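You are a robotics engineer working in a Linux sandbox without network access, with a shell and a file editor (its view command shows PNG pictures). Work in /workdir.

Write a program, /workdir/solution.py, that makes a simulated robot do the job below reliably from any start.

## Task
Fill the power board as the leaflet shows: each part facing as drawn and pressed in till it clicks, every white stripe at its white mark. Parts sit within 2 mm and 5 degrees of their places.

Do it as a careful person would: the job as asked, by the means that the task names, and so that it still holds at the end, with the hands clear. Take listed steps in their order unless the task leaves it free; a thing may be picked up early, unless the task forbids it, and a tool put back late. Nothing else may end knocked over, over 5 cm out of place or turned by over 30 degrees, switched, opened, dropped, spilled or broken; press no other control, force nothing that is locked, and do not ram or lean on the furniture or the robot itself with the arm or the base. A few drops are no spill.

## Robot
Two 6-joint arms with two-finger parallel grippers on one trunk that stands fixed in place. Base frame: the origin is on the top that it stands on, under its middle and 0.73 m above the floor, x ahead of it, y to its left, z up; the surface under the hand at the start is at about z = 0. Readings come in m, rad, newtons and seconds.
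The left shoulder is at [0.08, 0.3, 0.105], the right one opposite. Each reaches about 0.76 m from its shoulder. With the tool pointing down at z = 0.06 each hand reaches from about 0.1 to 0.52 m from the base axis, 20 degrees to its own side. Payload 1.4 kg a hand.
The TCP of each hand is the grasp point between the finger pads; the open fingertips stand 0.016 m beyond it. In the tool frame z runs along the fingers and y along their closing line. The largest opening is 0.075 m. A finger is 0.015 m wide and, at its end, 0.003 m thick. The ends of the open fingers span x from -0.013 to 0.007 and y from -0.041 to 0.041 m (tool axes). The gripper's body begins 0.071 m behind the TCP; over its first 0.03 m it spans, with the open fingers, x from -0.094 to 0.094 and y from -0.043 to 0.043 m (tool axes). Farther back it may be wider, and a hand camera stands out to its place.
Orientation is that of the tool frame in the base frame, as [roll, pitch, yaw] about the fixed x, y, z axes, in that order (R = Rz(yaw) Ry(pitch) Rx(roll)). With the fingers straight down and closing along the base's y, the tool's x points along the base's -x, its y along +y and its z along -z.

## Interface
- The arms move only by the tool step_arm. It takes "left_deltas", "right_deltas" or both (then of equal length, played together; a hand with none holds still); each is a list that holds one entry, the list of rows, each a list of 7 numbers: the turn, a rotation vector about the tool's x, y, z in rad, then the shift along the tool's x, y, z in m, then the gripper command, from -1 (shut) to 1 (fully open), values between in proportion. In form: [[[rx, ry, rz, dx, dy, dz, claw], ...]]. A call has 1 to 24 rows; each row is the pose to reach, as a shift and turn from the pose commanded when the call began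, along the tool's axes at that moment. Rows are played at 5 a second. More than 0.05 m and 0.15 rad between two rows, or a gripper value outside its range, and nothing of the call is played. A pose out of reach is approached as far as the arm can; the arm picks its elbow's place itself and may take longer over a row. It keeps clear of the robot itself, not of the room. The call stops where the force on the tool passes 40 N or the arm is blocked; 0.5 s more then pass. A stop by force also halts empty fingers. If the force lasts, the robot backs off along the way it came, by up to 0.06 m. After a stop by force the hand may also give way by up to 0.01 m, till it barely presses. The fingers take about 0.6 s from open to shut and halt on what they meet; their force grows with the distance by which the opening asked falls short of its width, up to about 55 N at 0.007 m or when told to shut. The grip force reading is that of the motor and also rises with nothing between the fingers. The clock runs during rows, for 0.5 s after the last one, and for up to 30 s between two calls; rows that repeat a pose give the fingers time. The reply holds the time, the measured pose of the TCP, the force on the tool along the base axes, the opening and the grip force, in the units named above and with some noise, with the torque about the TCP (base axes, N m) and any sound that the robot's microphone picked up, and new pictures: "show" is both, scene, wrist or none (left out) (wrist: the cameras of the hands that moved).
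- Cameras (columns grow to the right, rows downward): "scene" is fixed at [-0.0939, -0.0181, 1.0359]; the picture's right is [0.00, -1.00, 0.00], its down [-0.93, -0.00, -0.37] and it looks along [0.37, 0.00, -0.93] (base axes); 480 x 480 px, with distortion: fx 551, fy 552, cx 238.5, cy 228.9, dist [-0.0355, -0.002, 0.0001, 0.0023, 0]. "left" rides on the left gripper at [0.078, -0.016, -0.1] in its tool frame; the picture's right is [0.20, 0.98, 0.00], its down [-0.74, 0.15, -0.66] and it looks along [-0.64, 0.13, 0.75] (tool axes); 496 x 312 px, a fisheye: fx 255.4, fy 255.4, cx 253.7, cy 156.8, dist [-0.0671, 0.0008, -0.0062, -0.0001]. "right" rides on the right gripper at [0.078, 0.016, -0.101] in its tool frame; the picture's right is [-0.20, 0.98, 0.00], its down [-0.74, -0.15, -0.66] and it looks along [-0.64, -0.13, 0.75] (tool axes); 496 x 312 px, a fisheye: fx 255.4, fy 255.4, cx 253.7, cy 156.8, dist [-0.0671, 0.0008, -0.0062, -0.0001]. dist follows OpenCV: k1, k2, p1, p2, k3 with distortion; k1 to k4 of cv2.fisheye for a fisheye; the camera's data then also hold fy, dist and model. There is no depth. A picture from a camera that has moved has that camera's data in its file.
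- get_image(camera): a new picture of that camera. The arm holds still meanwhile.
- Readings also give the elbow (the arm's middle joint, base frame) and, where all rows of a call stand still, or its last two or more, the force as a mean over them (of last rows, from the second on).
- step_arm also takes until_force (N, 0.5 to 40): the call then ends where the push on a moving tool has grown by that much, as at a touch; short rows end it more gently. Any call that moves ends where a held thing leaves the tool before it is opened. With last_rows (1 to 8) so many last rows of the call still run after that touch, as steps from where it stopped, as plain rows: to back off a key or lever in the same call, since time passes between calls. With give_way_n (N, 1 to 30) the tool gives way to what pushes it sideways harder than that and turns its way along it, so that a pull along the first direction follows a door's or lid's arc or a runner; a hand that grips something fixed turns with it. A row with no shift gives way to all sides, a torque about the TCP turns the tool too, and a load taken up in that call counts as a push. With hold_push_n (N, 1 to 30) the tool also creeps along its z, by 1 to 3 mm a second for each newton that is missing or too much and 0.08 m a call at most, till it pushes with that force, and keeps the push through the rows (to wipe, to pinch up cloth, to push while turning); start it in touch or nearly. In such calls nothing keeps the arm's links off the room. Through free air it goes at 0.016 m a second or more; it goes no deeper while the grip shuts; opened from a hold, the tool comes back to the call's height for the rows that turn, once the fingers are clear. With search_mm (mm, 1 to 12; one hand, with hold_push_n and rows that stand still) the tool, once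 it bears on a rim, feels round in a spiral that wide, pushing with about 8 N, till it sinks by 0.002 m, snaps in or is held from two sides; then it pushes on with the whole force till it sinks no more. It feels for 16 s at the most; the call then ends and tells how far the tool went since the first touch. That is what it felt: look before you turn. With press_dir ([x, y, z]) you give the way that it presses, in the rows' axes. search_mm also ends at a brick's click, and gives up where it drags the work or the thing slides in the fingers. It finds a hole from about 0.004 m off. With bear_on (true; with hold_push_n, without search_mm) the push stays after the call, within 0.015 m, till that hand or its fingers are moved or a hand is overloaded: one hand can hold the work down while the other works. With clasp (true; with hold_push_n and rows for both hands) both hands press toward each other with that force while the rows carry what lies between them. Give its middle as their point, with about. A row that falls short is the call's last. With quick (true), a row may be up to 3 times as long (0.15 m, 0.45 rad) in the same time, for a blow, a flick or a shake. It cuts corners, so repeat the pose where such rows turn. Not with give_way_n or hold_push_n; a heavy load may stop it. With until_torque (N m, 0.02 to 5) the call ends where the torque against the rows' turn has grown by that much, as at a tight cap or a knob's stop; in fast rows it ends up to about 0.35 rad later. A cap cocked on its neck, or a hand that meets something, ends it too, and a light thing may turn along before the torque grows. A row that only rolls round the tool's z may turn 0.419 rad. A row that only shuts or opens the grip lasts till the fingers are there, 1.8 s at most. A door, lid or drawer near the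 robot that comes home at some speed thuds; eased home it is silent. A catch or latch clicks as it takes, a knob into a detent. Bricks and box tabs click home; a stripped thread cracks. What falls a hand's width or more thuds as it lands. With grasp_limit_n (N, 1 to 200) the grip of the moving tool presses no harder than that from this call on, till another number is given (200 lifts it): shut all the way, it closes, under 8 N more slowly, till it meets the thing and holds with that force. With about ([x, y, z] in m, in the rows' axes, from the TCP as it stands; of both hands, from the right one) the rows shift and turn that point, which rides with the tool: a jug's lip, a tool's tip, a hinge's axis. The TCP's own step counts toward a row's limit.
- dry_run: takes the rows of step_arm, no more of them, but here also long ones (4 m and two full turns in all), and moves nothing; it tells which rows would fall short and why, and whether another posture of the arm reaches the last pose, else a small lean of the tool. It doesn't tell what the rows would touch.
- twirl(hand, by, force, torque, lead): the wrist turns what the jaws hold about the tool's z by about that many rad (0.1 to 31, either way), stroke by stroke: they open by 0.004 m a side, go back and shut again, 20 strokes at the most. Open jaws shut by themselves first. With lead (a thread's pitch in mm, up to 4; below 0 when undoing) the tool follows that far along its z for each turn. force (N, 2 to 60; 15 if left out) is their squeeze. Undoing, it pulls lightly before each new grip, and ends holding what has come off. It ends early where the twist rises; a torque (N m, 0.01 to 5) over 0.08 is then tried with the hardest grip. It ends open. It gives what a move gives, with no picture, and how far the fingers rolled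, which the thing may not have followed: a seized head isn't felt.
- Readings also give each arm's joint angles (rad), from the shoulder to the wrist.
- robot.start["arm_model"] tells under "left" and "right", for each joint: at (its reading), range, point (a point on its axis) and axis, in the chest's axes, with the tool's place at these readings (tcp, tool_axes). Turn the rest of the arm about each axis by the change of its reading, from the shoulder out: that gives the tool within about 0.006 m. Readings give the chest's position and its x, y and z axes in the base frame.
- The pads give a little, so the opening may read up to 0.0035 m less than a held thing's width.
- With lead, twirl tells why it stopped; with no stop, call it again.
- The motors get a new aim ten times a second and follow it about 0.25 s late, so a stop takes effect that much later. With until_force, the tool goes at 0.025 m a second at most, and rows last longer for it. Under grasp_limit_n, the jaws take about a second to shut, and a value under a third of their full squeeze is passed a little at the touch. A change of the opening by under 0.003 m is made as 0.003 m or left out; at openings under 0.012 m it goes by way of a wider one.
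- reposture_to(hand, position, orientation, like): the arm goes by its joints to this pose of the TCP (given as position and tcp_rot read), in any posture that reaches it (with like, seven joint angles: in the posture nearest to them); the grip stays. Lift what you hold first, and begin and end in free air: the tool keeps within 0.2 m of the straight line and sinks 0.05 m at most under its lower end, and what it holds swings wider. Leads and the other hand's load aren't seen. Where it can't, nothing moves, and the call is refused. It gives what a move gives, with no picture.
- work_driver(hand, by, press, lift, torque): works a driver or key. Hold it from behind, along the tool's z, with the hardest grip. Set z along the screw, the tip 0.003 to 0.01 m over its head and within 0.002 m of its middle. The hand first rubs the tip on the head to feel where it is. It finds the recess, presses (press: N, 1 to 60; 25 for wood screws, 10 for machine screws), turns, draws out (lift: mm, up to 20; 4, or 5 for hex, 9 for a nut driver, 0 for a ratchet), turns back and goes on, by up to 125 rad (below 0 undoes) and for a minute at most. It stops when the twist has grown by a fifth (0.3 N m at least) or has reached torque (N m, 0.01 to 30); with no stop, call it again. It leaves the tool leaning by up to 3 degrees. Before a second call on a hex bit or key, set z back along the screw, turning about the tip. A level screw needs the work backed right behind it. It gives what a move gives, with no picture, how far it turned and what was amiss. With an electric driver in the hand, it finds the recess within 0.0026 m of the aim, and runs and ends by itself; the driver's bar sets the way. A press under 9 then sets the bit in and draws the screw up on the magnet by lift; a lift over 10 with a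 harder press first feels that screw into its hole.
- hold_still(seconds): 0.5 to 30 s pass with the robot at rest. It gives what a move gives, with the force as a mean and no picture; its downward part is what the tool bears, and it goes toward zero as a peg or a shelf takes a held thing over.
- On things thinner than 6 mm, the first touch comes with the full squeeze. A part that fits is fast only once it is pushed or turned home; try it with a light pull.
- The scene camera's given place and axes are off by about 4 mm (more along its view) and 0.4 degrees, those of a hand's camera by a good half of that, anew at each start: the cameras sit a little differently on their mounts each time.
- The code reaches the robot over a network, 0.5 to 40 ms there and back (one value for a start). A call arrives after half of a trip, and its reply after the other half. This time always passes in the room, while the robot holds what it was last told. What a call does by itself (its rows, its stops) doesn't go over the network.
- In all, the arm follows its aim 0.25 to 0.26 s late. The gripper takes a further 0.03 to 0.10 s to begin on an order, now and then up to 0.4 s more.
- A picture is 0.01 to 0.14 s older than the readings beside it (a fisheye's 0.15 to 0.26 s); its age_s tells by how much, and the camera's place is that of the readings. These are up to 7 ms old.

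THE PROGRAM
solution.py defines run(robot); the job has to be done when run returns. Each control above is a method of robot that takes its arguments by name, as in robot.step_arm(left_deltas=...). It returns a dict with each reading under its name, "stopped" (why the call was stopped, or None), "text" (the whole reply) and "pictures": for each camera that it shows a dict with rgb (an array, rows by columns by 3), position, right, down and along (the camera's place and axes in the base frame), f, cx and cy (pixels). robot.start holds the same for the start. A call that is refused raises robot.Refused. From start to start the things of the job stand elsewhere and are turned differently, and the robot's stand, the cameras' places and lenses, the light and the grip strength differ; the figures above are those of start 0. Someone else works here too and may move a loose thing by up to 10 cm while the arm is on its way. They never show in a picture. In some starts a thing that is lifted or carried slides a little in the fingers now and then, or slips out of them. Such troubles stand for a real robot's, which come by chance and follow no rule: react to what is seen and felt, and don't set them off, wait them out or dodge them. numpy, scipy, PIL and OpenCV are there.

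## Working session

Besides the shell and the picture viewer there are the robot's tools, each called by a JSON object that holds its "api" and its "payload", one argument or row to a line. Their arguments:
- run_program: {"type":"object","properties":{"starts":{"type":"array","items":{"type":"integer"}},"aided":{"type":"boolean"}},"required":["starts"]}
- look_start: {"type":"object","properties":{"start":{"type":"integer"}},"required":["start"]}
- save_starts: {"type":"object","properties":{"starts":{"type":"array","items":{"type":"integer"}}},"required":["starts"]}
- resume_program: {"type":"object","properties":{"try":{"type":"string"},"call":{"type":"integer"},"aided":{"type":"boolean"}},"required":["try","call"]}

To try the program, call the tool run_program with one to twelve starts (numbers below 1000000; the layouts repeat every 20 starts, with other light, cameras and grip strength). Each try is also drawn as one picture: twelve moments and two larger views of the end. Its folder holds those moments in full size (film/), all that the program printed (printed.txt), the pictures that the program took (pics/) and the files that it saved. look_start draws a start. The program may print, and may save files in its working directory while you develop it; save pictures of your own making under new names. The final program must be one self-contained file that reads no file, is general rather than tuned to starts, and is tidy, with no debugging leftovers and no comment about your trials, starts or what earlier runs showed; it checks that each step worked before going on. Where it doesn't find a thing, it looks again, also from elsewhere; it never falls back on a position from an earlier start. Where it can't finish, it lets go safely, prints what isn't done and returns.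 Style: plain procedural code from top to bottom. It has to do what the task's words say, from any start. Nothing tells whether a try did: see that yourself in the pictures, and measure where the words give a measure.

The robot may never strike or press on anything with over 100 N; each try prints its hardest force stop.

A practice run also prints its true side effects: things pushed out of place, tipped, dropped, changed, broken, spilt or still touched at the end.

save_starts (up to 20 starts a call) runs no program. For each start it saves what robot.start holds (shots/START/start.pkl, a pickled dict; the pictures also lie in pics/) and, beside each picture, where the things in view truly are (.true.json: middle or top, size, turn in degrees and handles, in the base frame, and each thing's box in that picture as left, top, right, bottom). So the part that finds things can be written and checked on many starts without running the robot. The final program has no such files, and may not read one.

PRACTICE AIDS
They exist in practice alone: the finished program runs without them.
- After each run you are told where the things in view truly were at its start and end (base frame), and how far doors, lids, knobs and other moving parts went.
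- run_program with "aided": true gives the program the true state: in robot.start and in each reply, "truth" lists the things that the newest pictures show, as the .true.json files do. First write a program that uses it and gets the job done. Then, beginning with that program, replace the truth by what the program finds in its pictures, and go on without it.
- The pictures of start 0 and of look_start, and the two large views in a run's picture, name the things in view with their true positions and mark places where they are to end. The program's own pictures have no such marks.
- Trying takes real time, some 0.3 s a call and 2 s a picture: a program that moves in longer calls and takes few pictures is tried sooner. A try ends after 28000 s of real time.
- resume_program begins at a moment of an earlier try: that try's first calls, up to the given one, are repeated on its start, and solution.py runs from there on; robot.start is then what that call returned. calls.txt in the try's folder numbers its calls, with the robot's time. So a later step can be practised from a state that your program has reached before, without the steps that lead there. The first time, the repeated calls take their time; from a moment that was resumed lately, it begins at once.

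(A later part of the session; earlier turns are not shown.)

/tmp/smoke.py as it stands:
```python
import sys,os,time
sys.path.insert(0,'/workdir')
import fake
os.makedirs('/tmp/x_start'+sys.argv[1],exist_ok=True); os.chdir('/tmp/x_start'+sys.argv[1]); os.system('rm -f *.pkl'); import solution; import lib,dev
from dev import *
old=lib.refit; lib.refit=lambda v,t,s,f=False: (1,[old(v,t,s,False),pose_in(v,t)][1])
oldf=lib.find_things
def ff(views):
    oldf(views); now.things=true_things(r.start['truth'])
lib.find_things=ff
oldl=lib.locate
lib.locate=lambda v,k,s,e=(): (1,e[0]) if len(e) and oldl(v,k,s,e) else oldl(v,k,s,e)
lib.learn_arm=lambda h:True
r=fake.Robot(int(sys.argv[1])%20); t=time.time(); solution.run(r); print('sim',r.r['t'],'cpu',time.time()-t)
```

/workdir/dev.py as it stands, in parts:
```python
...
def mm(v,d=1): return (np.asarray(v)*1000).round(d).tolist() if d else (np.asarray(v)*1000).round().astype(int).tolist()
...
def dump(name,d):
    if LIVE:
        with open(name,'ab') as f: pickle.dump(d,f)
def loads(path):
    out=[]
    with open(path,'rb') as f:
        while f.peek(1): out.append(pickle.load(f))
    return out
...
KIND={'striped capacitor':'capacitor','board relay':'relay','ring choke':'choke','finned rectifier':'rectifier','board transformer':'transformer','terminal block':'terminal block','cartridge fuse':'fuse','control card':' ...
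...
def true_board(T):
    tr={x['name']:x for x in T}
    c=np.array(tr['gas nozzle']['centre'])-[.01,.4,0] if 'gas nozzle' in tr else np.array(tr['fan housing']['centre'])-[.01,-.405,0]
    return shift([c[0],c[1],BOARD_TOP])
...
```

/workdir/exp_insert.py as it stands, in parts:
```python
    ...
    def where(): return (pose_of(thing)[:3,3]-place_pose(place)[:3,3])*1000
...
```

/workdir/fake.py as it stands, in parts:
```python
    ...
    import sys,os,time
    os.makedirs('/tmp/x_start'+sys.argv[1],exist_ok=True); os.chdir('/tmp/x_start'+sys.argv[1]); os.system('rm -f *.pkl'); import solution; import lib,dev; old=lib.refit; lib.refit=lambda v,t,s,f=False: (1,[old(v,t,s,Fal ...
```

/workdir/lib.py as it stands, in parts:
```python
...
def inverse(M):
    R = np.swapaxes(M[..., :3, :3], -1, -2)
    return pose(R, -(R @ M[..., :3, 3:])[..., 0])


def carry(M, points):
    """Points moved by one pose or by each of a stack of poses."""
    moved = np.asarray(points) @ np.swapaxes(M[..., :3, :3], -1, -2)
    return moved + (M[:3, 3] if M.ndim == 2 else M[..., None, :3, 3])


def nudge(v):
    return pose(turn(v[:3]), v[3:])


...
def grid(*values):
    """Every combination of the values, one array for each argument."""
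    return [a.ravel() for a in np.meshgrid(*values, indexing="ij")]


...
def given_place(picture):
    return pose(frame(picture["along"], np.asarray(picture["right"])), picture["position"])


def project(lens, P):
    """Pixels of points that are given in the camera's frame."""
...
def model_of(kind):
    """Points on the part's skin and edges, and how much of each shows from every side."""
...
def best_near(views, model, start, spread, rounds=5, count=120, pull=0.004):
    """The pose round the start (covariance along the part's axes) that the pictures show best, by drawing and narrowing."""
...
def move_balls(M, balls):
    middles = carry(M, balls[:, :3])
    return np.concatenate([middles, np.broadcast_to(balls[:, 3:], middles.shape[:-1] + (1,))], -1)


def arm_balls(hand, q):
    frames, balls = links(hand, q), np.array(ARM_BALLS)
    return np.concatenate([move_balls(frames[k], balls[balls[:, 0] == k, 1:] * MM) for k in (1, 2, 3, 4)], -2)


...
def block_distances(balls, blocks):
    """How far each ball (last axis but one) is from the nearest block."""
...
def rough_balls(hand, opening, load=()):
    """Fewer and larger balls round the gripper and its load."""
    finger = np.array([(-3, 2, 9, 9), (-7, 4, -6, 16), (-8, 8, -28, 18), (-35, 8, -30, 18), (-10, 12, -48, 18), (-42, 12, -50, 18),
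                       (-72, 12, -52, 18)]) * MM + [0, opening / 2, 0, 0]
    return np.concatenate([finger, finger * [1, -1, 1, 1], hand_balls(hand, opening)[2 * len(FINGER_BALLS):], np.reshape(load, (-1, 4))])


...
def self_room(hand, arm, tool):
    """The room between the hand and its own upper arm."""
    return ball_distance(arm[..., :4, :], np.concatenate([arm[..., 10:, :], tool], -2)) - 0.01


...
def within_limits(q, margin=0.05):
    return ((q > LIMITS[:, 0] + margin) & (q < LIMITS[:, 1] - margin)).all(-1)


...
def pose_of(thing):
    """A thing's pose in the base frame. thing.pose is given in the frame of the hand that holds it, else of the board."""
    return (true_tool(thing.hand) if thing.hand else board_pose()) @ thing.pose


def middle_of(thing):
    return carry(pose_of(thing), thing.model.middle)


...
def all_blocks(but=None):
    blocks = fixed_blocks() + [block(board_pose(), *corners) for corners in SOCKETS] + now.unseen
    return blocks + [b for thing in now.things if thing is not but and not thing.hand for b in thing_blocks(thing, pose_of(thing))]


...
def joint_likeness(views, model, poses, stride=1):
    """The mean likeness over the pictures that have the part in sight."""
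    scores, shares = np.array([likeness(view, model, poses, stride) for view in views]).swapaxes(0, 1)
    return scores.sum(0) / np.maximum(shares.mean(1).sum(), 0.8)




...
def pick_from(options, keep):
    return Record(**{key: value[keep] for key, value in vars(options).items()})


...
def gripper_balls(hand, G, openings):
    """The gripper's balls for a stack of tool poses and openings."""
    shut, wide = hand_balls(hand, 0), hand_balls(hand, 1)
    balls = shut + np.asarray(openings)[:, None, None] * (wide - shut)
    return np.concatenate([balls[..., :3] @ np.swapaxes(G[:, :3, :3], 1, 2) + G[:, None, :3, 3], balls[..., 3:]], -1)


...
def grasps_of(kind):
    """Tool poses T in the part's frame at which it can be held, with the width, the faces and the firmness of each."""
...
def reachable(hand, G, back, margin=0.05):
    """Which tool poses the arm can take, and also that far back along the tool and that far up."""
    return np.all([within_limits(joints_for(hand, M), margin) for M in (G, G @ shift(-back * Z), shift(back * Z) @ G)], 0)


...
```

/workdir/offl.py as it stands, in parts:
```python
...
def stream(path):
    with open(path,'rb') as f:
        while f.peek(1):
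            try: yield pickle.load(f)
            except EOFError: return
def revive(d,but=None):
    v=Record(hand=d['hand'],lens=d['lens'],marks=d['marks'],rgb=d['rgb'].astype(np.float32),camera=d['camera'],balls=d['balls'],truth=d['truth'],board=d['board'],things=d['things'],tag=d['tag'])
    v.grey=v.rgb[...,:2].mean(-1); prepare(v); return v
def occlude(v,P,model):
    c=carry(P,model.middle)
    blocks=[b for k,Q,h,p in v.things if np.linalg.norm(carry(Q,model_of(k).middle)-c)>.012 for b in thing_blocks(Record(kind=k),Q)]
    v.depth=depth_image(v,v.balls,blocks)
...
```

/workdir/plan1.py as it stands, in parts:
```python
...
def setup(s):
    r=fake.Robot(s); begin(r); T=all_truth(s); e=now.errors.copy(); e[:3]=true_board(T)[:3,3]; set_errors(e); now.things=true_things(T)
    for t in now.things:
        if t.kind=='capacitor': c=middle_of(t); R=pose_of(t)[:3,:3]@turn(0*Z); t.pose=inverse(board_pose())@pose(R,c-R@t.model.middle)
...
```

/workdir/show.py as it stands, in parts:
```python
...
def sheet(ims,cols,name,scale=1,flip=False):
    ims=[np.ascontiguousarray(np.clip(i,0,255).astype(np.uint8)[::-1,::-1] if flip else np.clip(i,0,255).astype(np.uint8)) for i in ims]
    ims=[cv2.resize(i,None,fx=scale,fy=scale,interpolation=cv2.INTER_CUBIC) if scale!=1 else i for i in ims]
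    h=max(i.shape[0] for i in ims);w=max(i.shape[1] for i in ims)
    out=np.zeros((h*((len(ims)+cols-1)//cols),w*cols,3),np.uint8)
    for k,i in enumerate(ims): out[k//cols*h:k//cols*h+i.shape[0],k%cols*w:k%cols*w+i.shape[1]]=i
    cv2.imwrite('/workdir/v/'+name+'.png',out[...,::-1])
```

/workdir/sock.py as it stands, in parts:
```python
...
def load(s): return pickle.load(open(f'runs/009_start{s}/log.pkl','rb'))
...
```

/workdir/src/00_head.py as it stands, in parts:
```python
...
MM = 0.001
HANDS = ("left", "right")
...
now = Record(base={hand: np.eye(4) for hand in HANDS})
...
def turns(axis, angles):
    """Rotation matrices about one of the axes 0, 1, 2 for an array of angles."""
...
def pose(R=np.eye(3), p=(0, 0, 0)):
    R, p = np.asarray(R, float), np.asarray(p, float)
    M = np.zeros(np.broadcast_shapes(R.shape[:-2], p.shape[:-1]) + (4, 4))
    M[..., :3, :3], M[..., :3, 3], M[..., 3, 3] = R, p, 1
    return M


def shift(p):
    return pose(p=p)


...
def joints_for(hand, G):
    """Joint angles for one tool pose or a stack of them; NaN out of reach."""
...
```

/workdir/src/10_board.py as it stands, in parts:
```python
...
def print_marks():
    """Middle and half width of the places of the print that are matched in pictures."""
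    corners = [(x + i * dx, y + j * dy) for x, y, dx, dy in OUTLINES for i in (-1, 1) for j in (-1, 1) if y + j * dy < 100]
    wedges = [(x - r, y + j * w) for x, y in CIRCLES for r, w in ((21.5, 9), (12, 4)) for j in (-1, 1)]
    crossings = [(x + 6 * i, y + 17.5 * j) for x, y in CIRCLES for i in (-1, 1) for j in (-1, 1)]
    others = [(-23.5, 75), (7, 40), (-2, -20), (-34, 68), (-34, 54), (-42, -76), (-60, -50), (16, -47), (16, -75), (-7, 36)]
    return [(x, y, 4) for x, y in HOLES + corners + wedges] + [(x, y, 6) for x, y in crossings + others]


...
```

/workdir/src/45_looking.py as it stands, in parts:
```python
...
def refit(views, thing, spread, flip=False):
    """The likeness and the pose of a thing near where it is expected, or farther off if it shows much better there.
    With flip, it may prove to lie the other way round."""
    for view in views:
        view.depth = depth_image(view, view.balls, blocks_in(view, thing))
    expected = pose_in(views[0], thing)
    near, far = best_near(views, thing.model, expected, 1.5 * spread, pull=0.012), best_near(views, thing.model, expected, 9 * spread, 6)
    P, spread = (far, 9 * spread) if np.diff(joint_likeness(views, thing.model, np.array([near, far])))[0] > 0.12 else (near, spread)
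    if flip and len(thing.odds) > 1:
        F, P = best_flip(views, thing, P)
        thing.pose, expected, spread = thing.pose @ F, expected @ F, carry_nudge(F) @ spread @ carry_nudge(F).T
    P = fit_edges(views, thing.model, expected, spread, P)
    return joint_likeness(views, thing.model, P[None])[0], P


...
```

```bash
cd /workdir && cat refits.py rfv.py two.sh; cat plan1.py; cat build.py
```

```text
# two.sh refits.py TAG : refit logged fits of a run from perturbed starts -> /tmp/rf_TAG_i.pkl ; python refits.py show TAG...
from offl import *
import sys,glob,collections
if sys.argv[1]=='show':
    for tag in sys.argv[2:]:
        R=[r for i in (0,1) for r in pickle.load(open(f'/tmp/rf_{tag}_{i}.pkl','rb'))]; G=collections.defaultdict(list)
        for r in R: G[r['kind'][:4],r['where']].append(r)
        print('==',tag)
        for k in sorted(G):
            g=G[k]; e=np.array([r['err'] for r in g])*1000; s=np.array([r['score'] for r in g]); z=np.array([r['null'] for r in g])
            print(*k,len(g),f"err {np.median(e):.1f}/{np.percentile(e,90):.1f} score {np.percentile(s,5):.2f}/{np.median(s):.2f} null {np.median(z):.2f}/{np.percentile(z,95):.2f}",*[f"{r['run']}#{r['i']}:{r['err']*1000:.0f}" for r in g if r['err']>.005][:5])
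    sys.exit()
out=[]
for d in sorted(glob.glob('runs/019_start*'))[int(sys.argv[1])::2]:
    F=loads(d+'/fits.pkl'); by=collections.defaultdict(list)
    for i,f in enumerate(F):
        if 'spread' in f: by[f['n']].append((i,f))
    T={}
    for vd in stream(d+'/views.pkl'): T.update({t['name']:t for t in vd['truth']})
    B=true_board(list(T.values())); last=-9
    for n,vd in enumerate(stream(d+'/views.pkl')):
        if n not in by: continue
        if 'offset_from' in vd['tag']:
            if n-last<4: continue
            last=n
        v=revive(vd)
        for i,f in by[n]:
            m=model_of(f['kind']); now.chance=np.random.default_rng(i); c=carry(f['P'],m.middle)
            ts=[t for t in vd['truth'] if KIND.get(t['name'])==f['kind']]
            if not ts: continue
            tc=min((carry(vd['board']@inverse(B),np.array(t['centre'])) for t in ts),key=lambda x:np.linalg.norm(x-c))
            if np.linalg.norm(tc-carry(f['start'],m.middle))>.012: continue
            occlude(v,f['start'],m); S=f['spread']
            start=f['start']@nudge(np.linalg.cholesky(S)@now.chance.normal(size=6)*.7)
            def go(start):
                near,far=best_near([v],m,start,1.5*S,pull=.012),best_near([v],m,start,9*S,6); w=np.diff(joint_likeness([v],m,np.array([near,far])))[0]>.12
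                P=fit_edges([v],m,start,S*(9 if w else 1),far if w else near); return joint_likeness([v],m,P[None])[0],P
            s,P=go(start); a=now.chance.uniform(0,6.3); z=go(shift([.7*m.size*np.cos(a),.7*m.size*np.sin(a),0])@start)[0]
            out.append(dict(run=d.split('start')[1],i=i,kind=f['kind'],where='loose' if 'check' in f['tag'] or 'top' in f['tag'] else 'held' if 'hold_look' in f['tag'] else 'taker',err=np.linalg.norm(carry(P,m.middle)-tc),score=s,null=z,P=P,n=n,d=d,tag=f['tag'],e=tc-carry(P,m.middle)))
pickle.dump(out,open(f'/tmp/rf_{sys.argv[2]}_{sys.argv[1]}.pkl','wb'))
# python rfv.py TAG 'python condition on r' : crops of refits
from offl import *
import fv,show,sys
R=[Record(**r) for i in (0,1) for r in pickle.load(open(f'/tmp/rf_{sys.argv[1]}_{i}.pkl','rb'))]
R=[r for r in R if eval(sys.argv[2])][:15]; ims=[]
for r in R:
    im=fv.crop(fv.loads(r.d+'/views.pkl',[r.n])[-1],vars(r),240); cv2.putText(im,f"{r.run}#{r.i} {r.where} {r.score:.2f} {mm(r.e,0)}",(2,12),0,.42,(255,255,0)); ims.append(im)
show.sheet(ims,5,'a')
#!/bin/bash
for i in 0 1; do OMP_NUM_THREADS=1 OPENBLAS_NUM_THREADS=1 PYTHONPATH=.:$PYTHONPATH python $1 $i $2 > /tmp/o$i 2>&1 & done; wait; cat /tmp/o0 /tmp/o1
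from dev import *
import fake,sys,json,glob
def all_truth(s):
    seen={}
    for f in glob.glob(f'shots/{s}/pics/*.true.json'):
        for t in json.load(open(f))['things']: seen[(t['name'],tuple(t['centre']))]=t
    return list(seen.values())
def setup(s):
    r=fake.Robot(s); begin(r); T=all_truth(s); e=now.errors.copy(); e[:3]=true_board(T)[:3,3]; set_errors(e); now.things=true_things(T)
    for t in now.things:
        if t.kind=='capacitor': c=middle_of(t); R=pose_of(t)[:3,:3]@turn(0*Z); t.pose=inverse(board_pose())@pose(R,c-R@t.model.middle)
if __name__=='__main__':
  for s in map(int,sys.argv[1:]):
    setup(s); out=[]; t0=time.process_time()
    for place,(kind,_) in enumerate(PLACES):
        ths=[t for t in now.things if t.kind==kind and t.place is None]
        if not ths: out.append(kind[:3]+'?'); continue
        ways=[(w.cost,h,i,w) for i,th in enumerate(ths) for h in HANDS if (w:=way_on(h,th,place,pickings(h,th,pose_of(th))))]
        if ways:
            c,h,i,w=min(ways); th=ths[i]; out.append(f"{kind[:3]}:{h[0]}{'d' if w.take is None else '' if hasattr(w.take,'same') else '2'}{c:.0f}")
        else: th=ths[0]; out.append(f"{kind[:3]}:NONE{[len(pickings(h,th,pose_of(th)).T) for h in HANDS]}{(middle_of(th)*1000).round().astype(int).tolist()}".replace(' ',''))
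        th.place=place; th.pose=inverse(board_pose())@place_pose(place)
    print(s,(board_pose()[:2,3]*100).round(),*out,'cpu %.0f'%(time.process_time()-t0),flush=True)
import glob,sys
s=''.join(open(f).read() for f in sorted(glob.glob('/workdir/src/*.py')))
open('/workdir/lib.py','w').write(s)
```

```bash
cd /workdir && cat > /tmp/nf.py <<'EOF'
from offl import *
import sys,glob,collections
out=[]
for d in sorted(glob.glob('runs/019_start*'))[int(sys.argv[1])::2]:
    F=loads(d+'/fits.pkl'); by=collections.defaultdict(list)
    for i,f in enumerate(F):
        if 'spread' in f: by[f['n']].append((i,f))
    T={}
    for vd in stream(d+'/views.pkl'): T.update({t['name']:t for t in vd['truth']})
    B=true_board(list(T.values())); last=-9
    for n,vd in enumerate(stream(d+'/views.pkl')):
        if n not in by: continue
        if 'offset_from' in vd['tag']:
            if n-last<4: continue
            last=n
        v=revive(vd)
        for i,f in by[n]:
            m=model_of(f['kind']); now.chance=np.random.default_rng(i); c=carry(f['P'],m.middle)
            ts=[t for t in vd['truth'] if KIND.get(t['name'])==f['kind']]
            if not ts: continue
            tc=min((carry(vd['board']@inverse(B),np.array(t['centre'])) for t in ts),key=lambda x:np.linalg.norm(x-c))
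            if np.linalg.norm(tc-c)>.005: continue
            occlude(v,f['P'],m); S=f['spread']
            for k in (1,3):
                start=f['P']@nudge(np.linalg.cholesky(S)@now.chance.normal(size=6)*k)
                Ps=np.array([best_near([v],m,start,1.5*S,pull=.012),best_near([v],m,start,9*S,6)]); s=joint_likeness([v],m,Ps)
                out.append((f['kind'],'loose' if 'check' in f['tag'] or 'top' in f['tag'] else 'held' if 'hold_look' in f['tag'] else 'taker',k,*s,*np.linalg.norm(carry(Ps,m.middle)-tc,axis=1)))
pickle.dump(out,open(f'/tmp/nf_{sys.argv[1]}.pkl','wb'))
EOF
time ./two.sh /tmp/nf.py; cat > /tmp/nf2.py <<'EOF'
import pickle,numpy as np
R=[r for i in (0,1) for r in pickle.load(open(f'/tmp/nf_{i}.pkl','rb'))]
for w in ('loose','held','taker'):
  for k in (1,3):
    A=np.array([r[3:] for r in R if r[1]==w and r[2]==k]); sn,sf,en,ef=A.T
    print(w,k,len(A),end=' : ')
    for name,c in dict(never=sf>9,m12=sf>sn+.12,m2=sf>sn+.2,m25=sf>sn+.25,r15=sf>1.5*sn+.05,r2=sf>2*sn,r13=sf>1.3*sn+.1).items():
        e=np.where(c,ef,en); print(f"{name} {(e>.005).sum()}/{(e>.009).sum()}",end='  ')
    print()
EOF
python /tmp/nf2.py
```

```text
real	0m56.374s
user	1m41.284s
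sys	0m0.636s
Traceback (most recent call last):
  File "/tmp/nf2.py", line 5, in <module>
    A=np.array([r[3:] for r in R if r[1]==w and r[2]==k]); sn,sf,en,ef=A.T
ValueError: setting an array element with a sequence. The requested array has an inhomogeneous shape after 2 dimensions. The detected shape was (155, 4) + inhomogeneous part.
```

```bash
cd /workdir && python - <<'EOF'
import pickle,numpy as np
R=[r for i in (0,1) for r in pickle.load(open(f'/tmp/nf_{i}.pkl','rb'))]
print(R[0])
EOF
grep -n "def carry" -A6 src/00_head.py
```

```text
('terminal block', 'loose', 1, np.float64(0.8947580913436551), np.float64(0.9256838059051523), array([0.00896402, 0.00073118, 0.00512878]), array([0.0067129 , 0.0012068 , 0.00515128]))
61:def carry(M, points):
62-    """Points moved by one pose or by each of a stack of poses."""
63-    moved = np.asarray(points) @ np.swapaxes(M[..., :3, :3], -1, -2)
64-    return moved + (M[:3, 3] if M.ndim == 2 else M[..., None, :3, 3])
65-
66-
67-def nudge(v):
--
77:def carry_nudge(M):
78-    """The matrix that takes a small nudge of a frame into the nudge of a pose M that rides on it."""
79-    R = M[:3, :3].T
80-    return np.block([[R, np.zeros((3, 3))], [R @ np.cross(np.eye(3), M[:3, 3]).T, R]])
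81-
82-
83-def unit(v):
```

```bash
cd /workdir && sed -i 's/carry(Ps,m.middle)-tc/carry(Ps,m.middle[None])[:,0]-tc/' /tmp/nf.py && ./two.sh /tmp/nf.py; python /tmp/nf2.py
```

```text
loose 1 155 : never 4/0  m12 3/0  m2 3/0  m25 3/0  r15 4/0  r2 4/0  r13 3/0  
loose 3 155 : never 73/34  m12 43/10  m2 42/10  m25 45/11  r15 48/11  r2 54/15  r13 47/11  
held 1 257 : never 16/0  m12 25/7  m2 18/3  m25 17/1  r15 16/2  r2 16/2  r13 17/2  
held 3 257 : never 102/38  m12 79/25  m2 85/24  m25 89/24  r15 89/26  r2 89/29  r13 89/24  
taker 1 78 : never 8/2  m12 12/5  m2 9/2  m25 8/2  r15 8/2  r2 8/2  r13 8/2  
taker 3 78 : never 59/37  m12 42/21  m2 44/22  m25 47/23  r15 47/25  r2 51/27  r13 46/22  
```

```bash
cd /workdir && sed -i 's/np.array(\[near, far\])))\[0\] > 0.12/np.array([near, far])))[0] > 0.25/' src/45_looking.py && python build.py && sed -i 's/pose_in(v,t)\]\[1\])/pose_in(v[0],t)][1])/' /tmp/smoke.py fake.py && time python /tmp/smoke.py 0 2>&1 | tail -20
```

```text
True S12+14 [-4.0, 8.0, 0.0] 55.400000000000006
0 fus E1.0 E1.0 Pr nowatch top 0N Ir2 57s 
7 con E1.0(0/179) Pr Hr 7N Il2 64s 
8 rec E1.0 Pr Hr 0N Il1 64s 
9 cap E1.0 E1.0 E1.0 Pl Hl 7N Ir2 87s 
10 cap Pl Hl 0N Ir1 56s 
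t389 cpu46 mem305
sim 388.6000000000003 cpu 36.5644805431366
real	0m37.322s
user	0m45.292s
sys	0m0.488s
```

```bash
cd /workdir && (OMP_NUM_THREADS=1 python plan1.py 0 1 2 3 4 5 6 7 8 9 > /tmp/p0 2>&1 & OMP_NUM_THREADS=1 python plan1.py 10 11 12 13 14 15 16 17 18 19 > /tmp/p1 2>&1; wait; cat /tmp/p0 /tmp/p1); cat show.py; ls shots/2/pics
```

```text
0 [35.  0.] fus:ld4 fus:rd4 rel:r6 rel:l6 ter:r6 cho:r6 tra:r6 con:r5 rec:r6 cap:l6 cap:l7 cap:l6 cpu 12
1 [ 35. -20.] fus:rd4 fus:NONE[0,13][476,-147,5] rel:r6 rel:r10 ter:r212 cho:r11 tra:r6 con:r211 rec:r212 cap:l5 cap:l6 cap:r212 cpu 16
2 [30.  5.] fus:rd4 fus:NONE[0,0][222,181,5] rel:l6 rel:l7 ter:r6 cho:r6 tra:r6 con:r6 rec:r6 cap:l7 cap:l7 cap:l9 cpu 13
3 [35. 10.] fus:ld4 fus:rd6 rel:l8 rel:l8 ter:l5 cho:r7 tra:r6 con:r6 rec:r6 cap:r5 cap:l8 cap:l7 cpu 13
4 [30. 15.] fus:ld4 fus:rd4 rel:ld0 rel:l7 ter:l5 cho:l12 tra:r6 con:l6 rec:r5 cap:r5 cap:l9 cap:l9 cpu 14
5 [35.  0.] fus:rd4 fus:rd4 rel:l6 rel:l6 ter:r5 cho:ld0 tra:r6 con:r6 rec:r9 cap:r5 cap:r7 cap:l6 cpu 12
6 [35. 10.] fus:rd5 fus:r9 rel:r6 rel:l212 ter:r6 cho:l7 tra:r6 con:l6 rec:r5 cap:r5 cap:l8 cap:l8 cpu 14
7 [ 35. -10.] fus:rd4 fus:rd6 rel:l6 rel:l6 ter:r7 cho:l6 tra:l6 con:r7 rec:l13 cap:l6 cap:l6 cap:l7 cpu 15
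8 [35.  0.] fus:rd4 fus:l9 rel:r6 rel:l7 ter:r20 cho:l9 tra:r6 con:l6 rec:l5 cap:r5 cap:l7 cap:l6 cpu 16
9 [35.  0.] fus:ld4 fus:rd4 rel:l6 rel:l8 ter:r6 cho:NONE[0,0][253,-53,8] tra:r5 con:l6 rec:r6 cap:r6 cap:r7 cap:l6 cpu 10
10 [35.  0.] fus:rd4 fus:rd4 rel:l7 rel:l11 ter:r6 cho:r6 tra:r6 con:r6 rec:r9 cap:r6 cap:l7 cap:l6 cpu 13
11 [35. 10.] fus:rd5 fus:r9 rel:r6 rel:l6 ter:l5 cho:r6 tra:r6 con:l5 rec:r6 cap:l211 cap:l8 cap:l212 cpu 17
12 [ 35. -10.] fus:rd4 fus:ld5 rel:r5 rel:r6 ter:NONE[0,0][150,-311,8] cho:l7 tra:r6 con:r8 rec:r211 cap:r5 cap:l7 cap:l7 cpu 8
13 [35.  0.] fus:rd4 fus:rd4 rel:r5 rel:l6 ter:r7 cho:r6 tra:r6 con:r5 rec:l5 cap:l6 cap:l7 cap:l18 cpu 17
14 [ 35. -10.] fus:rd4 fus:rd6 rel:l6 rel:r6 ter:l10 cho:ld0 tra:r6 con:r13 rec:r211 cap:r5 cap:l6 cap:l6 cpu 13
15 [35. 10.] fus:ld4 fus:rd5 rel:l8 rel:l217 ter:l6 cho:l7 tra:r5 con:r6 rec:r5 cap:r8 cap:l9 cap:NONE[0,0][154,318,18] cpu 16
16 [ 35. -20.] fus:rd6 fus:NONE[0,0][138,-349,5] rel:l5 rel:r8 ter:r212 cho:r13 tra:r16 con:r212 rec:r211 cap:l5 cap:l6 cap:r211 cpu 15
17 [ 35. -10.] fus:rd4 fus:rd4 rel:l6 rel:l6 ter:r8 cho:l6 tra:r6 con:r7 rec:r212 cap:l5 cap:l6 cap:l7 cpu 12
18 [35. 20.] fus:ld4 fus:ld4 rel:r6 rel:l212 ter:r6 cho? tra:r7 con:r6 rec:r7 cap:l210 cap:NONE[548,0][161,376,18] cap:NONE[0,0][512,182,17] cpu 14
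19 [35. 10.] fus:ld4 fus:ld4 rel:r7 rel:l7 ter:r7 cho:l7 tra:r6 con:l5 rec:r5 cap:l211 cap:l8 cap:l8 cpu 14
import cv2,numpy as np
def sheet(ims,cols,name,scale=1,flip=False):
    ims=[np.ascontiguousarray(np.clip(i,0,255).astype(np.uint8)[::-1,::-1] if flip else np.clip(i,0,255).astype(np.uint8)) for i in ims]
    ims=[cv2.resize(i,None,fx=scale,fy=scale,interpolation=cv2.INTER_CUBIC) if scale!=1 else i for i in ims]
    h=max(i.shape[0] for i in ims);w=max(i.shape[1] for i in ims)
    out=np.zeros((h*((len(ims)+cols-1)//cols),w*cols,3),np.uint8)
    for k,i in enumerate(ims): out[k//cols*h:k//cols*h+i.shape[0],k%cols*w:k%cols*w+i.shape[1]]=i
    cv2.imwrite('/workdir/v/'+name+'.png',out[...,::-1])
000_left.json
000_left.png
000_left.true.json
000_right.json
000_right.png
000_right.true.json
000_scene.json
000_scene.png
000_scene.true.json
```

```bash
cd /workdir && cat > /tmp/lay.py <<'EOF'
from plan1 import *
import show
ims=[]
for s,p in ((1,(476,-147,5)),(2,(222,181,5)),(9,(253,-53,8)),(12,(150,-311,8)),(15,(154,318,18)),(16,(138,-349,5)),(18,(161,376,18)),(18,(512,182,17))):
    setup(s); pic=now.robot.start['pictures']['scene']; px=project(now.lens['scene'],carry(inverse(given_place(pic)),np.array(p)*MM)).astype(int)
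    im=np.pad(pic['rgb'],((70,70),(70,70),(0,0)))[px[1]+10:px[1]+130,px[0]+10:px[0]+130]; im=cv2.resize(im,None,fx=3,fy=3,interpolation=cv2.INTER_CUBIC); cv2.circle(im,(180,180),30,(255,0,0)); cv2.putText(im,str(s),(3,15),0,.6,(255,255,0)); ims.append(im)
    # plan view
    top=np.full((360,360,3),255,np.uint8)
    for into,half in all_blocks()[1:]:
        M=inverse(into); C=carry(M,np.stack(grid((-1,1),(-1,1),(-1,1)),-1)*half); q=np.c_[180-(C[:,1]-p[1]*MM)*1500,180-(C[:,0]-p[0]*MM)*1500].astype(np.int32)
        h=cv2.convexHull(q); cv2.polylines(top,[h],True,(int(min(C[:,2].max()*4000,255)),0,0))
    ims.append(top)
show.sheet(ims,4,'a')
EOF
PYTHONPATH=.:$PYTHONPATH python /tmp/lay.py
```

```text
(no output)
```

View /workdir/v/a.png

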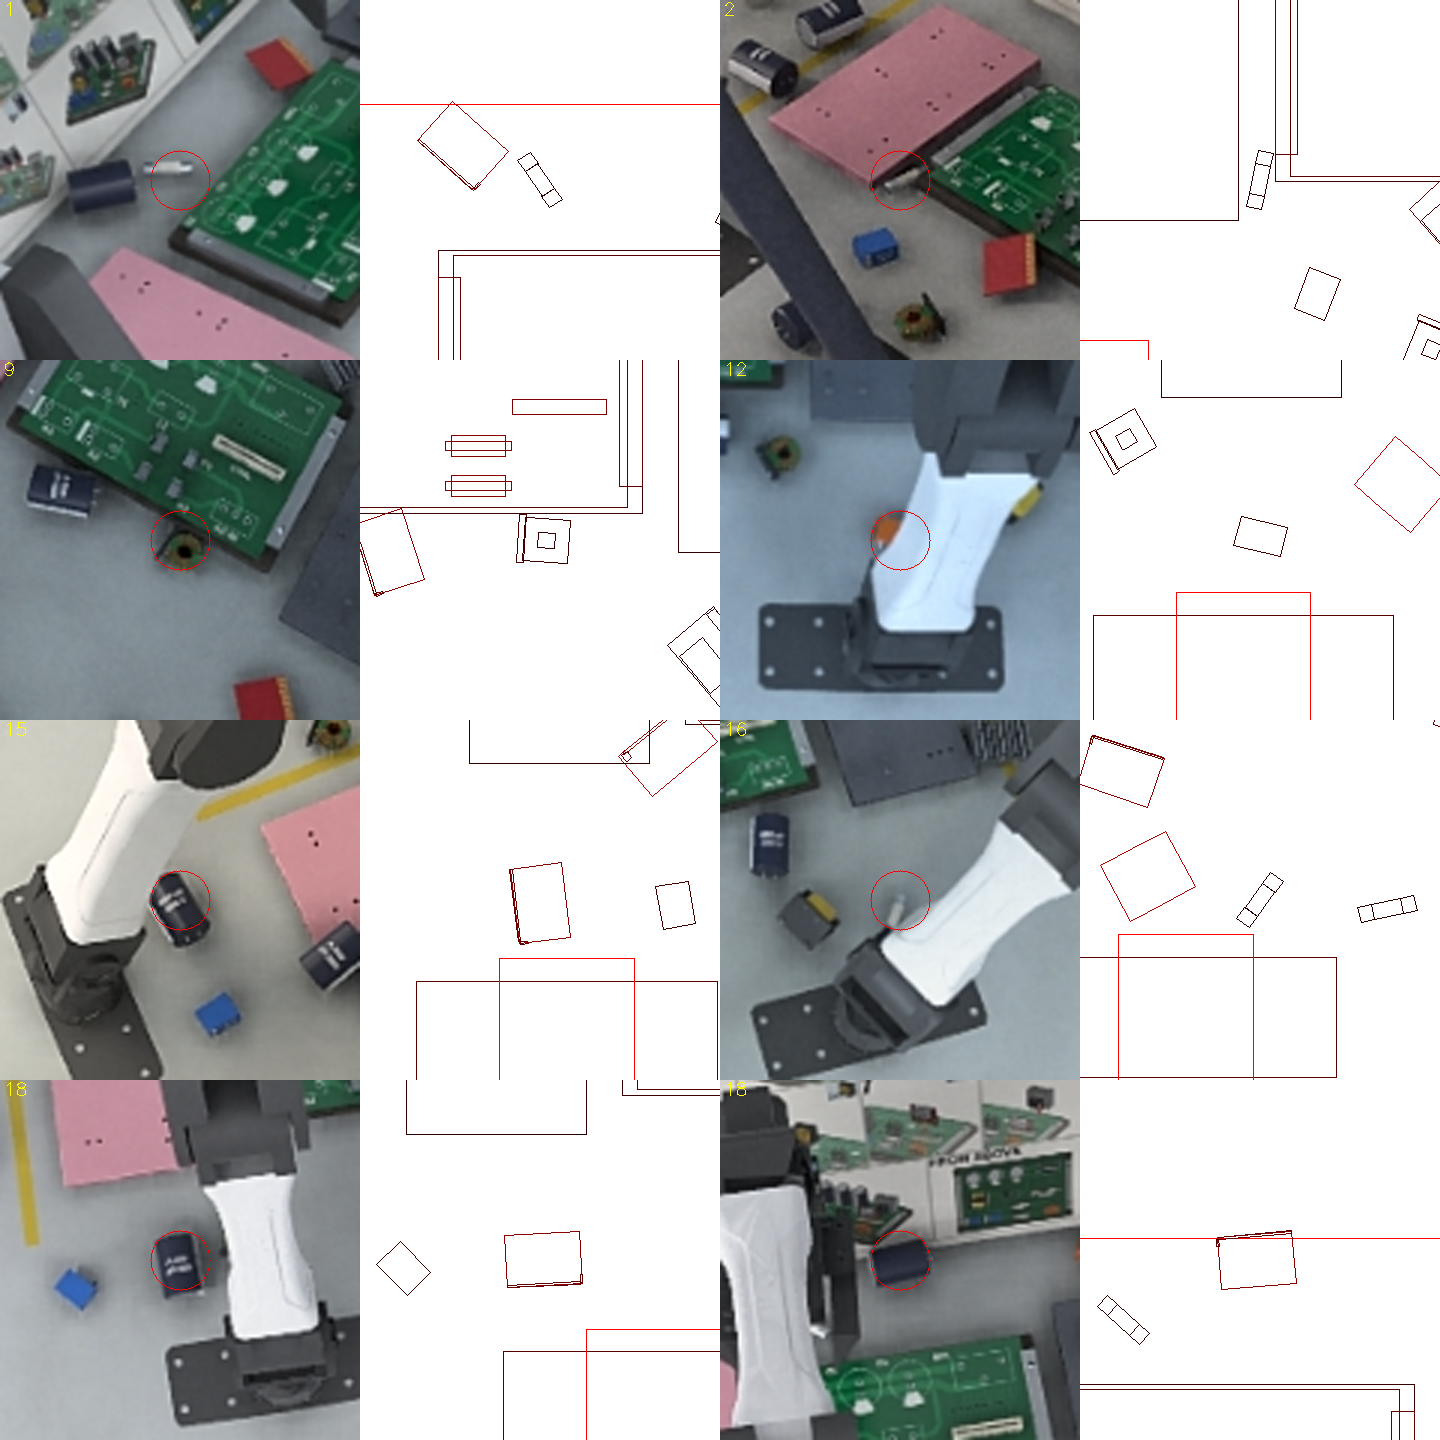

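```bash
cd /workdir && grep -n "LIMITS =" -A3 src/00_head.py; grep -n "def joints_for" -A32 src/00_head.py; grep -n "def links" -A16 src/00_head.py; cat > /tmp/why.py <<'EOF'
from plan1 import *
CASES=((1,(476,-147,5)),(2,(222,181,5)),(9,(253,-53,8)),(12,(150,-311,8)),(15,(154,318,18)),(16,(138,-349,5)),(18,(161,376,18)),(18,(512,182,17)))
if __name__=='__main__':
  for s,p in CASES:
    setup(s); thing=min(now.things,key=lambda t:np.linalg.norm(middle_of(t)-np.array(p)*MM)); P=pose_of(thing)
    for hand in HANDS:
        grasps,blocks=grasps_of(thing.kind),all_blocks(but=thing); G=P@grasps.T
        o=pick_from(grasps,(G[:,2,2]<-np.cos(1.3))&(abs(G[:,2,1])<.5)); k,lean=grid(np.arange(len(o.T)),np.radians([0,-6,6,-12,12,-18,18])); o=pick_from(o,k)
        o.G=P@o.T@shift(PAD)@pose(turns(0,lean))@shift(-PAD); n0=len(o.G); o=pick_from(o,within_limits(joints_for(hand,o.G),.03))
        if not len(o.G): print(s,thing.kind,hand,'no ik'); continue
        q=joints_for(hand,o.G); arm,tool=arm_balls(hand,q),move_balls(o.G,rough_balls(hand,.05))
        a=block_distances(arm[:,2:],blocks).min(1); sr=self_room(hand,arm,tool); g=block_distances(gripper_balls(hand,o.G,o.width+.008),blocks[1:]).min(1); t=block_distances(gripper_balls(hand,o.G,o.width+.008)[:,2*len(FINGER_BALLS):],blocks[:1]).min(1)
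        tilt=np.arccos(-o.G[:,2,2]); w=np.minimum.reduce([a-.012,sr-.004,g,t]); i=w.argmax(); ok=reachable(hand,o.G,.03)
        print(s,thing.kind,hand,n0,len(q),ok.sum(),'best',mm([a[i],sr[i],g[i],t[i]],0),f'tilt{tilt[i]:.2f} w{o.width[i]*1000:.0f}',ok[i],'n ok',(w>0).sum(),(w>-.003).sum(),'min tilt',tilt[w>0].min(initial=9).round(2))
EOF
PYTHONPATH=.:$PYTHONPATH python /tmp/why.py
```

```text
101:LIMITS = np.array([[-2.583, 3.019], [-1.535, 2.059], [0.035, 3.054], [-1.535, 1.535], [0.035, 3.106], [-2.059, 2.059]])
102-UPPER_ARM, FOREARM, WRIST, TOOL = 0.264, np.array([0.245, 0, 0.06]), 0.074, np.array([0.044, 0, 0.16626])
103-
104-
129:def joints_for(hand, G):
130-    """Joint angles for one tool pose or a stack of them; NaN out of reach."""
131-    s, G = SIDE[hand], inverse(now.base[hand]) @ G
132-    wrist = G[..., :3, 3] - G[..., :3, :3] @ TOOL - shoulder(hand)
133-    heading = np.arctan2(wrist[..., 1], wrist[..., 0])
134-    R = turns(2, -heading) @ G[..., :3, :3]
135-    pitch, yaw = np.arctan2(-R[..., 2, 2], R[..., 0, 2]), np.arcsin(np.clip(R[..., 1, 2], -1, 1))
136-    pitch = np.where(pitch < -np.pi / 2, pitch + 2 * np.pi, pitch)
137-    out = np.hypot(wrist[..., 0], wrist[..., 1]) - 0.02 - WRIST * np.cos(pitch)
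138-    up = wrist[..., 2] + WRIST * np.sin(pitch)
139-    span = np.hypot(out, up)
140-    cosine = (span ** 2 + UPPER_ARM ** 2 - FOREARM @ FOREARM) / (2 * span * UPPER_ARM)
141-    upper = np.arctan2(up, out) + np.arccos(np.where(abs(cosine) < 1, cosine, np.nan))
142-    fore = np.arctan2(up - UPPER_ARM * np.sin(upper), out - UPPER_ARM * np.cos(upper)) - np.arctan2(FOREARM[2], FOREARM[0])
143-    rest = np.swapaxes(turns(1, pitch) @ turns(2, yaw) @ turns(1, np.pi / 2), -1, -2) @ R
144-    roll = np.arctan2(rest[..., 1, 0], rest[..., 0, 0])
145-    return np.stack([-s * heading, np.pi / 2 - upper, upper - fore, pitch + fore, np.pi / 2 + s * yaw, -s * roll], -1)
146-
147-
148-def jacobian(hand, q, at):
149-    """How the joints turn and shift a frame that rides on the tool, along that frame's axes."""
150-    s, frames = SIDE[hand], links(hand, q)
151-    axes = np.array([k * F[:3, i] for F, i, k in zip(frames, (2, 1, 1, 1, 2, 2), (-s, 1, 1, 1, s, -s))])
152-    arms = at[:3, 3] - np.array([F[:3, 3] for F in frames[:6]])
153-    return np.r_[(axes @ at[:3, :3]).T, (np.cross(axes, arms) @ at[:3, :3]).T]
154-
155-
156-# ---------------------------------------------------------------- cameras
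157-
158-def given_place(picture):
159-    return pose(frame(picture["along"], np.asarray(picture["right"])), picture["position"])
160-
161-
109:def links(hand, q):
110-    """The frames of the six joints and of the tool."""
111-    s, q = SIDE[hand], np.asarray(q)
112-    steps = [now.base[hand] @ pose(turns(2, -s * q[..., 0]), shoulder(hand)),
113-             pose(turns(1, q[..., 1]), [0.02, 0, 0]),
114-             pose(turns(1, q[..., 2] - np.pi / 2), [0, 0, UPPER_ARM]),
115-             pose(turns(1, q[..., 3]), FOREARM),
116-             pose(turns(2, s * (q[..., 4] - np.pi / 2)), [WRIST, 0, 0]),
117-             pose(turns(1, np.pi / 2) @ turns(2, -s * q[..., 5])),
118-             shift(TOOL)]
119-    frames = steps[:1]
120-    for step in steps[1:]:
121-        frames.append(frames[-1] @ step)
122-    return frames
123-
124-
125-def tool_pose(hand, q):
1 fuse left 2800 309 274 best [50, 181, 3, 24] tilt0.75 w10 False n ok 4 10 min tilt 0.75
1 fuse right 2800 1320 1122 best [50, 206, 21, 48] tilt0.60 w10 True n ok 185 314 min tilt 0.1
2 fuse left 2800 1733 1536 best [50, 110, -3, 54] tilt0.27 w38 True n ok 0 3 min tilt 9.0
2 fuse right 2800 797 696 best [50, 182, -3, 65] tilt0.40 w10 True n ok 0 9 min tilt 9.0
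9 choke left 1568 475 446 best [50, 77, -4, 30] tilt0.53 w32 False n ok 0 0 min tilt 9.0
9 choke right 1568 588 532 best [50, 142, -4, 35] tilt0.68 w32 True n ok 0 0 min tilt 9.0
12 terminal block left 3150 248 189 best [0, 187, -22, 47] tilt0.60 w32 False n ok 0 0 min tilt 9.0
12 terminal block right 3150 1671 1245 best [50, 1, -3, 24] tilt0.56 w32 True n ok 0 1 min tilt 9.0
15 capacitor left 9450 5032 3518 best [44, 21, 18, 36] tilt0.84 w35 True n ok 204 306 min tilt 0.38
15 capacitor right 9450 1186 1016 best [50, 198, 13, 25] tilt0.89 w35 True n ok 20 35 min tilt 0.67
16 fuse left 2800 186 172 best [40, 207, -21, -4] tilt0.88 w38 True n ok 0 0 min tilt 9.0
16 fuse right 2800 1759 1599 best [36, 6, 19, 1] tilt0.72 w10 True n ok 1 27 min tilt 0.72
18 capacitor left 9450 6270 5295 best [50, 71, 35, 61] tilt0.50 w35 True n ok 2736 2977 min tilt 0.0
18 capacitor right 9450 796 748 best [50, 205, 15, 24] tilt0.87 w35 False n ok 30 49 min tilt 0.82
18 capacitor left 9450 4254 3737 best [50, 212, 10, 35] tilt0.84 w35 True n ok 676 1479 min tilt 0.31
18 capacitor right 9450 617 550 best [50, 211, 8, 33] tilt0.90 w35 True n ok 88 154 min tilt 0.71
```

```bash
cd /workdir && cat src/05_shapes.py
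```

```text
# ---------------------------------------------------------------- the parts (mm; they stand as on the board, front toward -x)

# Each paint's mean and spread of log(red / green), log(blue / green) and log(green / the bench's grey).
PAINTS = {"blue": (-0.44, 0.5, -0.65, 0.17, 0.13, 0.3), "navy": (-0.03, 0.19, -1.05, 0.05, 0.08, 0.4), "orange": (0.64, -0.66, -0.55, 0.12, 0.22, 0.28),
          "red": (0.95, 0.06, -1.1, 0.3, 0.08, 0.35), "yellow": (0.17, -0.92, -0.2, 0.05, 0.25, 0.3), "gold": (0.36, -0.4, -0.3, 0.15, 0.18, 0.28),
          "winding": (0.15, -0.35, -0.85, 0.32, 0.15, 0.4), "black": (0, 0.03, -1.3, 0.04, 0.06, 0.4), "white": (-0.01, 0.02, 0, 0.04, 0.06, 0.3),
          "cream": (0.03, -0.045, 0.12, 0.02, 0.025, 0.25), "metal": (-0.015, 0.03, -0.3, 0.03, 0.04, 0.42),
          "pink": (0.3, 0.1, -0.2, 0.06, 0.05, 0.25), "slate": (-0.01, 0.08, -0.7, 0.03, 0.04, 0.25)}


def box(paint, xs, ys, zs):
    return paint, np.stack(grid(xs, ys, zs), -1)


def rod(paint, axis, middle, radius, ends, sides=16, arc=(0, 360)):
    """A round bar, or a slice of one, along an axis; middle holds its other two coordinates. The radius may differ from end to end."""
    angle, k = grid(np.radians(np.linspace(*arc, sides + 1)), np.arange(len(ends)))
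    rim = np.stack([np.cos(angle), np.sin(angle)], -1) * np.broadcast_to(radius, len(ends))[k, None]
    return paint, np.insert(rim + middle, axis, np.array(ends)[k], 1)


def pins(*places):
    return [rod("metal", 2, place, 0.65, (-5, 0), 4) for place in places]


def rounded_box(paint, xs, ys, zs, radius):
    inner = box(paint, *[(low + radius, high - radius) for low, high in (xs, ys, zs)])[1]
    return paint, (inner[:, None] + radius * unit(np.stack(grid(*[(-1, 0, 1)] * 3), -1))).reshape(-1, 3)


SHAPES = {
    "fuse": [rod("cream", 1, (0, 5), 5.05, (-10, 10)), rod("metal", 1, (0, 5), 5.15, (-19, -10)), rod("metal", 1, (0, 5), 5.15, (10, 19))],
    "relay": [box("blue", (-8, 8), (-14.5, 14.5), (0, 22)), box("white", (-6.8, 6.8), (9.5, 13.8), (21, 22.2)), *pins((4, 10), (-4, 10), (0, -10))],
    "terminal block": [box("orange", (-8, 8), (-16, 16), (0, 20)), *pins((3, -10.16), (3, 0), (3, 10.16)),
                       *[rod("metal", 2, (2, y), 2.8, (19, 20.3), 8) for y in (-10.16, 0, 10.16)],
                       *[box("black", (-8.2, -7), (y - 3, y + 3), (4, 11)) for y in (-10.16, 0, 10.16)]],
    "choke": [box("black", (-9, 9), (-16, 16), (0, 3)), rod("winding", 0, (0, 18.3), 14.6, (-6, 6), 20), rod("black", 0, (0, 18.3), 5, (-6.1, 6.1), 8), *pins((0, 9), (0, -9))],
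    "transformer": [box("black", (-16, 16), (-21, 21), (0, 5)), box("black", (-8, 8), (-21, 21), (5, 38)),
                    rounded_box("yellow", (-15, 15), (-14.2, 14.2), (9.5, 31.5), 4), box("white", (-16.2, -12), (-4, 4), (0.5, 5.2)),
                    *pins((11, 7), (11, -7), (-11, 14), (-11, -14))],
    "control card": [box("red", (-0.8, 0.8), (-27, 27), (0, 40)), box("gold", (-1, 1), (-26, 26), (0.2, 7)),
                     box("metal", (-10.8, -0.8), (-16, 16), (18.8, 39))],
    "rectifier": [box("metal", (-6, -2), (-25, 25), (0, 40)), box("black", (-11, -6), (-15, 15), (0, 24)), *pins((6, 18), (6, -18), (-9, 0)),
                  *[box("metal", (-2, 14), (y - 0.8, y + 0.8), (0, 40)) for y in np.linspace(-24.2, 24.2, 9)]],
    "capacitor": [rod("navy", 2, (0, 0), (17.4, 17.4, 16.4), (0, 49, 50), 24), rod("white", 2, (0, 0), 17.55, (0.5, 48.8), 4, (156.5, 203.5)),
                  rod("metal", 2, (0, 0), 14, (49, 50.4), 20), box("white", (-16.3, -11.4), (-6.7, 6.7), (49, 50.6)), *pins((5, 0), (-5, 0))],
    "pink pad": [box("pink", (-105, 105), (-60, 60), (0, 12))],
    "grey pad": [box("slate", (-105, 105), (-60, 60), (0, 12))],
}


def solid(points):
    """The planes of a convex solid, its faces as triangles with their normals, and its edges with the normals beside them."""
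    hull = ConvexHull(points)
    normals, edges = hull.equations[:, :3], []
    for face, (corners, neighbours) in enumerate(zip(hull.simplices, hull.neighbors)):
        edges += [[*points[np.delete(corners, k)], normals[face], normals[beside]] for k, beside in enumerate(neighbours)
                  if beside > face and normals[face] @ normals[beside] < 0.9999]
    return np.unique(hull.equations.round(7), axis=0), points[hull.simplices], normals, np.array(edges)


def hidden(model, points, eye):
    """Which points the part itself hides from the eye."""
    inside, pace = model.planes[:, :3] @ points.T + model.planes[:, 3:] + 0.00006, model.planes[:, :3] @ (eye - points).T + 1e-12
    enter = np.maximum.reduceat(np.where(pace < 0, -inside / pace, 0), model.starts)
    leave = np.minimum.reduceat(np.where(pace > 0, -inside / pace, 1), model.starts)
    return (enter < leave).any(0)


def paints_along(model, M, lines):
    """The paint that each line of sight meets on the part at the pose M (camera's frame), -1 for none, and how far away."""
    inside, pace = model.planes[:, :3] @ inverse(M)[:3, 3:] + model.planes[:, 3:], model.planes[:, :3] @ (lines @ M[:3, :3]).T + 1e-12
    enter = np.maximum.reduceat(np.where(pace < 0, -inside / pace, 0), model.starts)
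    ranges = np.where(enter < np.minimum.reduceat(np.where(pace > 0, -inside / pace, 9), model.starts), enter, 9)
    return np.where(ranges.min(0) < 9, model.paints[ranges.argmin(0)], -1), ranges.min(0)


def showing_edges(model, eye):
    """Which edge points show from the eye: those of the outline and of sharp bends."""
    facing = np.einsum("nkd,nd->nk", model.beside, unit(eye - model.edge)) > 0
    return ((facing[:, 0] != facing[:, 1]) | (facing.all(1) & model.sharp)) & ~hidden(model, model.edge, eye)


def sphere_points(count):
    k = np.arange(count) + 0.5
    z, angle = 1 - 2 * k / count, k * 2.39996
    return np.stack([np.sqrt(1 - z * z) * np.cos(angle), np.sqrt(1 - z * z) * np.sin(angle), z], -1)


SIGHT_LINES = sphere_points(150)


@cache
def model_of(kind):
    """Points on the part's skin and edges, and how much of each shows from every side."""
    chance, planes, skin, edge = np.random.default_rng(0), [], [], []
    corners = np.concatenate([points for _, points in SHAPES[kind]]) * MM
    low, high = corners.min(0), corners.max(0)
    size = np.linalg.norm(high - low)
    for paint, points in SHAPES[kind]:
        faces, triangles, normals, edges = solid(points * MM)
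        planes.append(faces)
        areas = np.linalg.norm(np.cross(triangles[:, 1] - triangles[:, 0], triangles[:, 2] - triangles[:, 0]), axis=1) / 2
        count = int(np.clip(220 * areas.sum() / size ** 2, 12, 1500 / len(SHAPES[kind])))
        k = np.searchsorted(np.cumsum(areas), (np.arange(count) + 0.5) / count * areas.sum())
        spots = np.einsum("nk,nkd->nd", chance.dirichlet([1.5] * 3, count), triangles[k])
        skin += [[*spot, *normal, areas.sum() / count, list(PAINTS).index(paint)] for spot, normal in zip(spots, normals[k])]
        for a, b, one, other in edges:
            length = np.linalg.norm(b - a)
            count = int(length / size * 22 + 0.7)
            edge += [[*a + (b - a) * (i + 0.5) / count, *unit(b - a), *one, *other, length / count] for i in range(count)]
    skin, edge = np.array(skin), np.array(edge)
    model = Record(kind=kind, corners=corners, low=low, high=high, middle=(low + high) / 2, size=size, planes=np.concatenate(planes),
                   starts=np.cumsum([0] + [len(p) for p in planes[:-1]]), skin=skin[:, :3], paint=skin[:, 7].astype(int), edge=edge[:, :3],
                   along=edge[:, 3:6], beside=edge[:, 6:12].reshape(-1, 2, 3), sharp=(edge[:, 6:9] * edge[:, 9:12]).sum(1) < 0.5)
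    model.paints = np.array([list(PAINTS).index(paint) for paint, _ in SHAPES[kind]])
    model.pins = [points[:-2].mean(0) * MM + np.outer(np.linspace(-1.7, 1, 6) * MM, Z) for _, points in SHAPES[kind] if points[:, 2].min() == -5]
    eyes = model.middle + 0.2 * SIGHT_LINES
    model.skin_shown = np.array([skin[:, 6] * (skin[:, 3:6] @ line).clip(0) * ~hidden(model, model.skin, eye) for line, eye in zip(SIGHT_LINES, eyes)])
    model.edge_shown = np.array([edge[:, 12] * np.linalg.norm(np.cross(model.along, line), axis=1) * showing_edges(model, eye)
                                 for line, eye in zip(SIGHT_LINES, eyes)])
    return model
```

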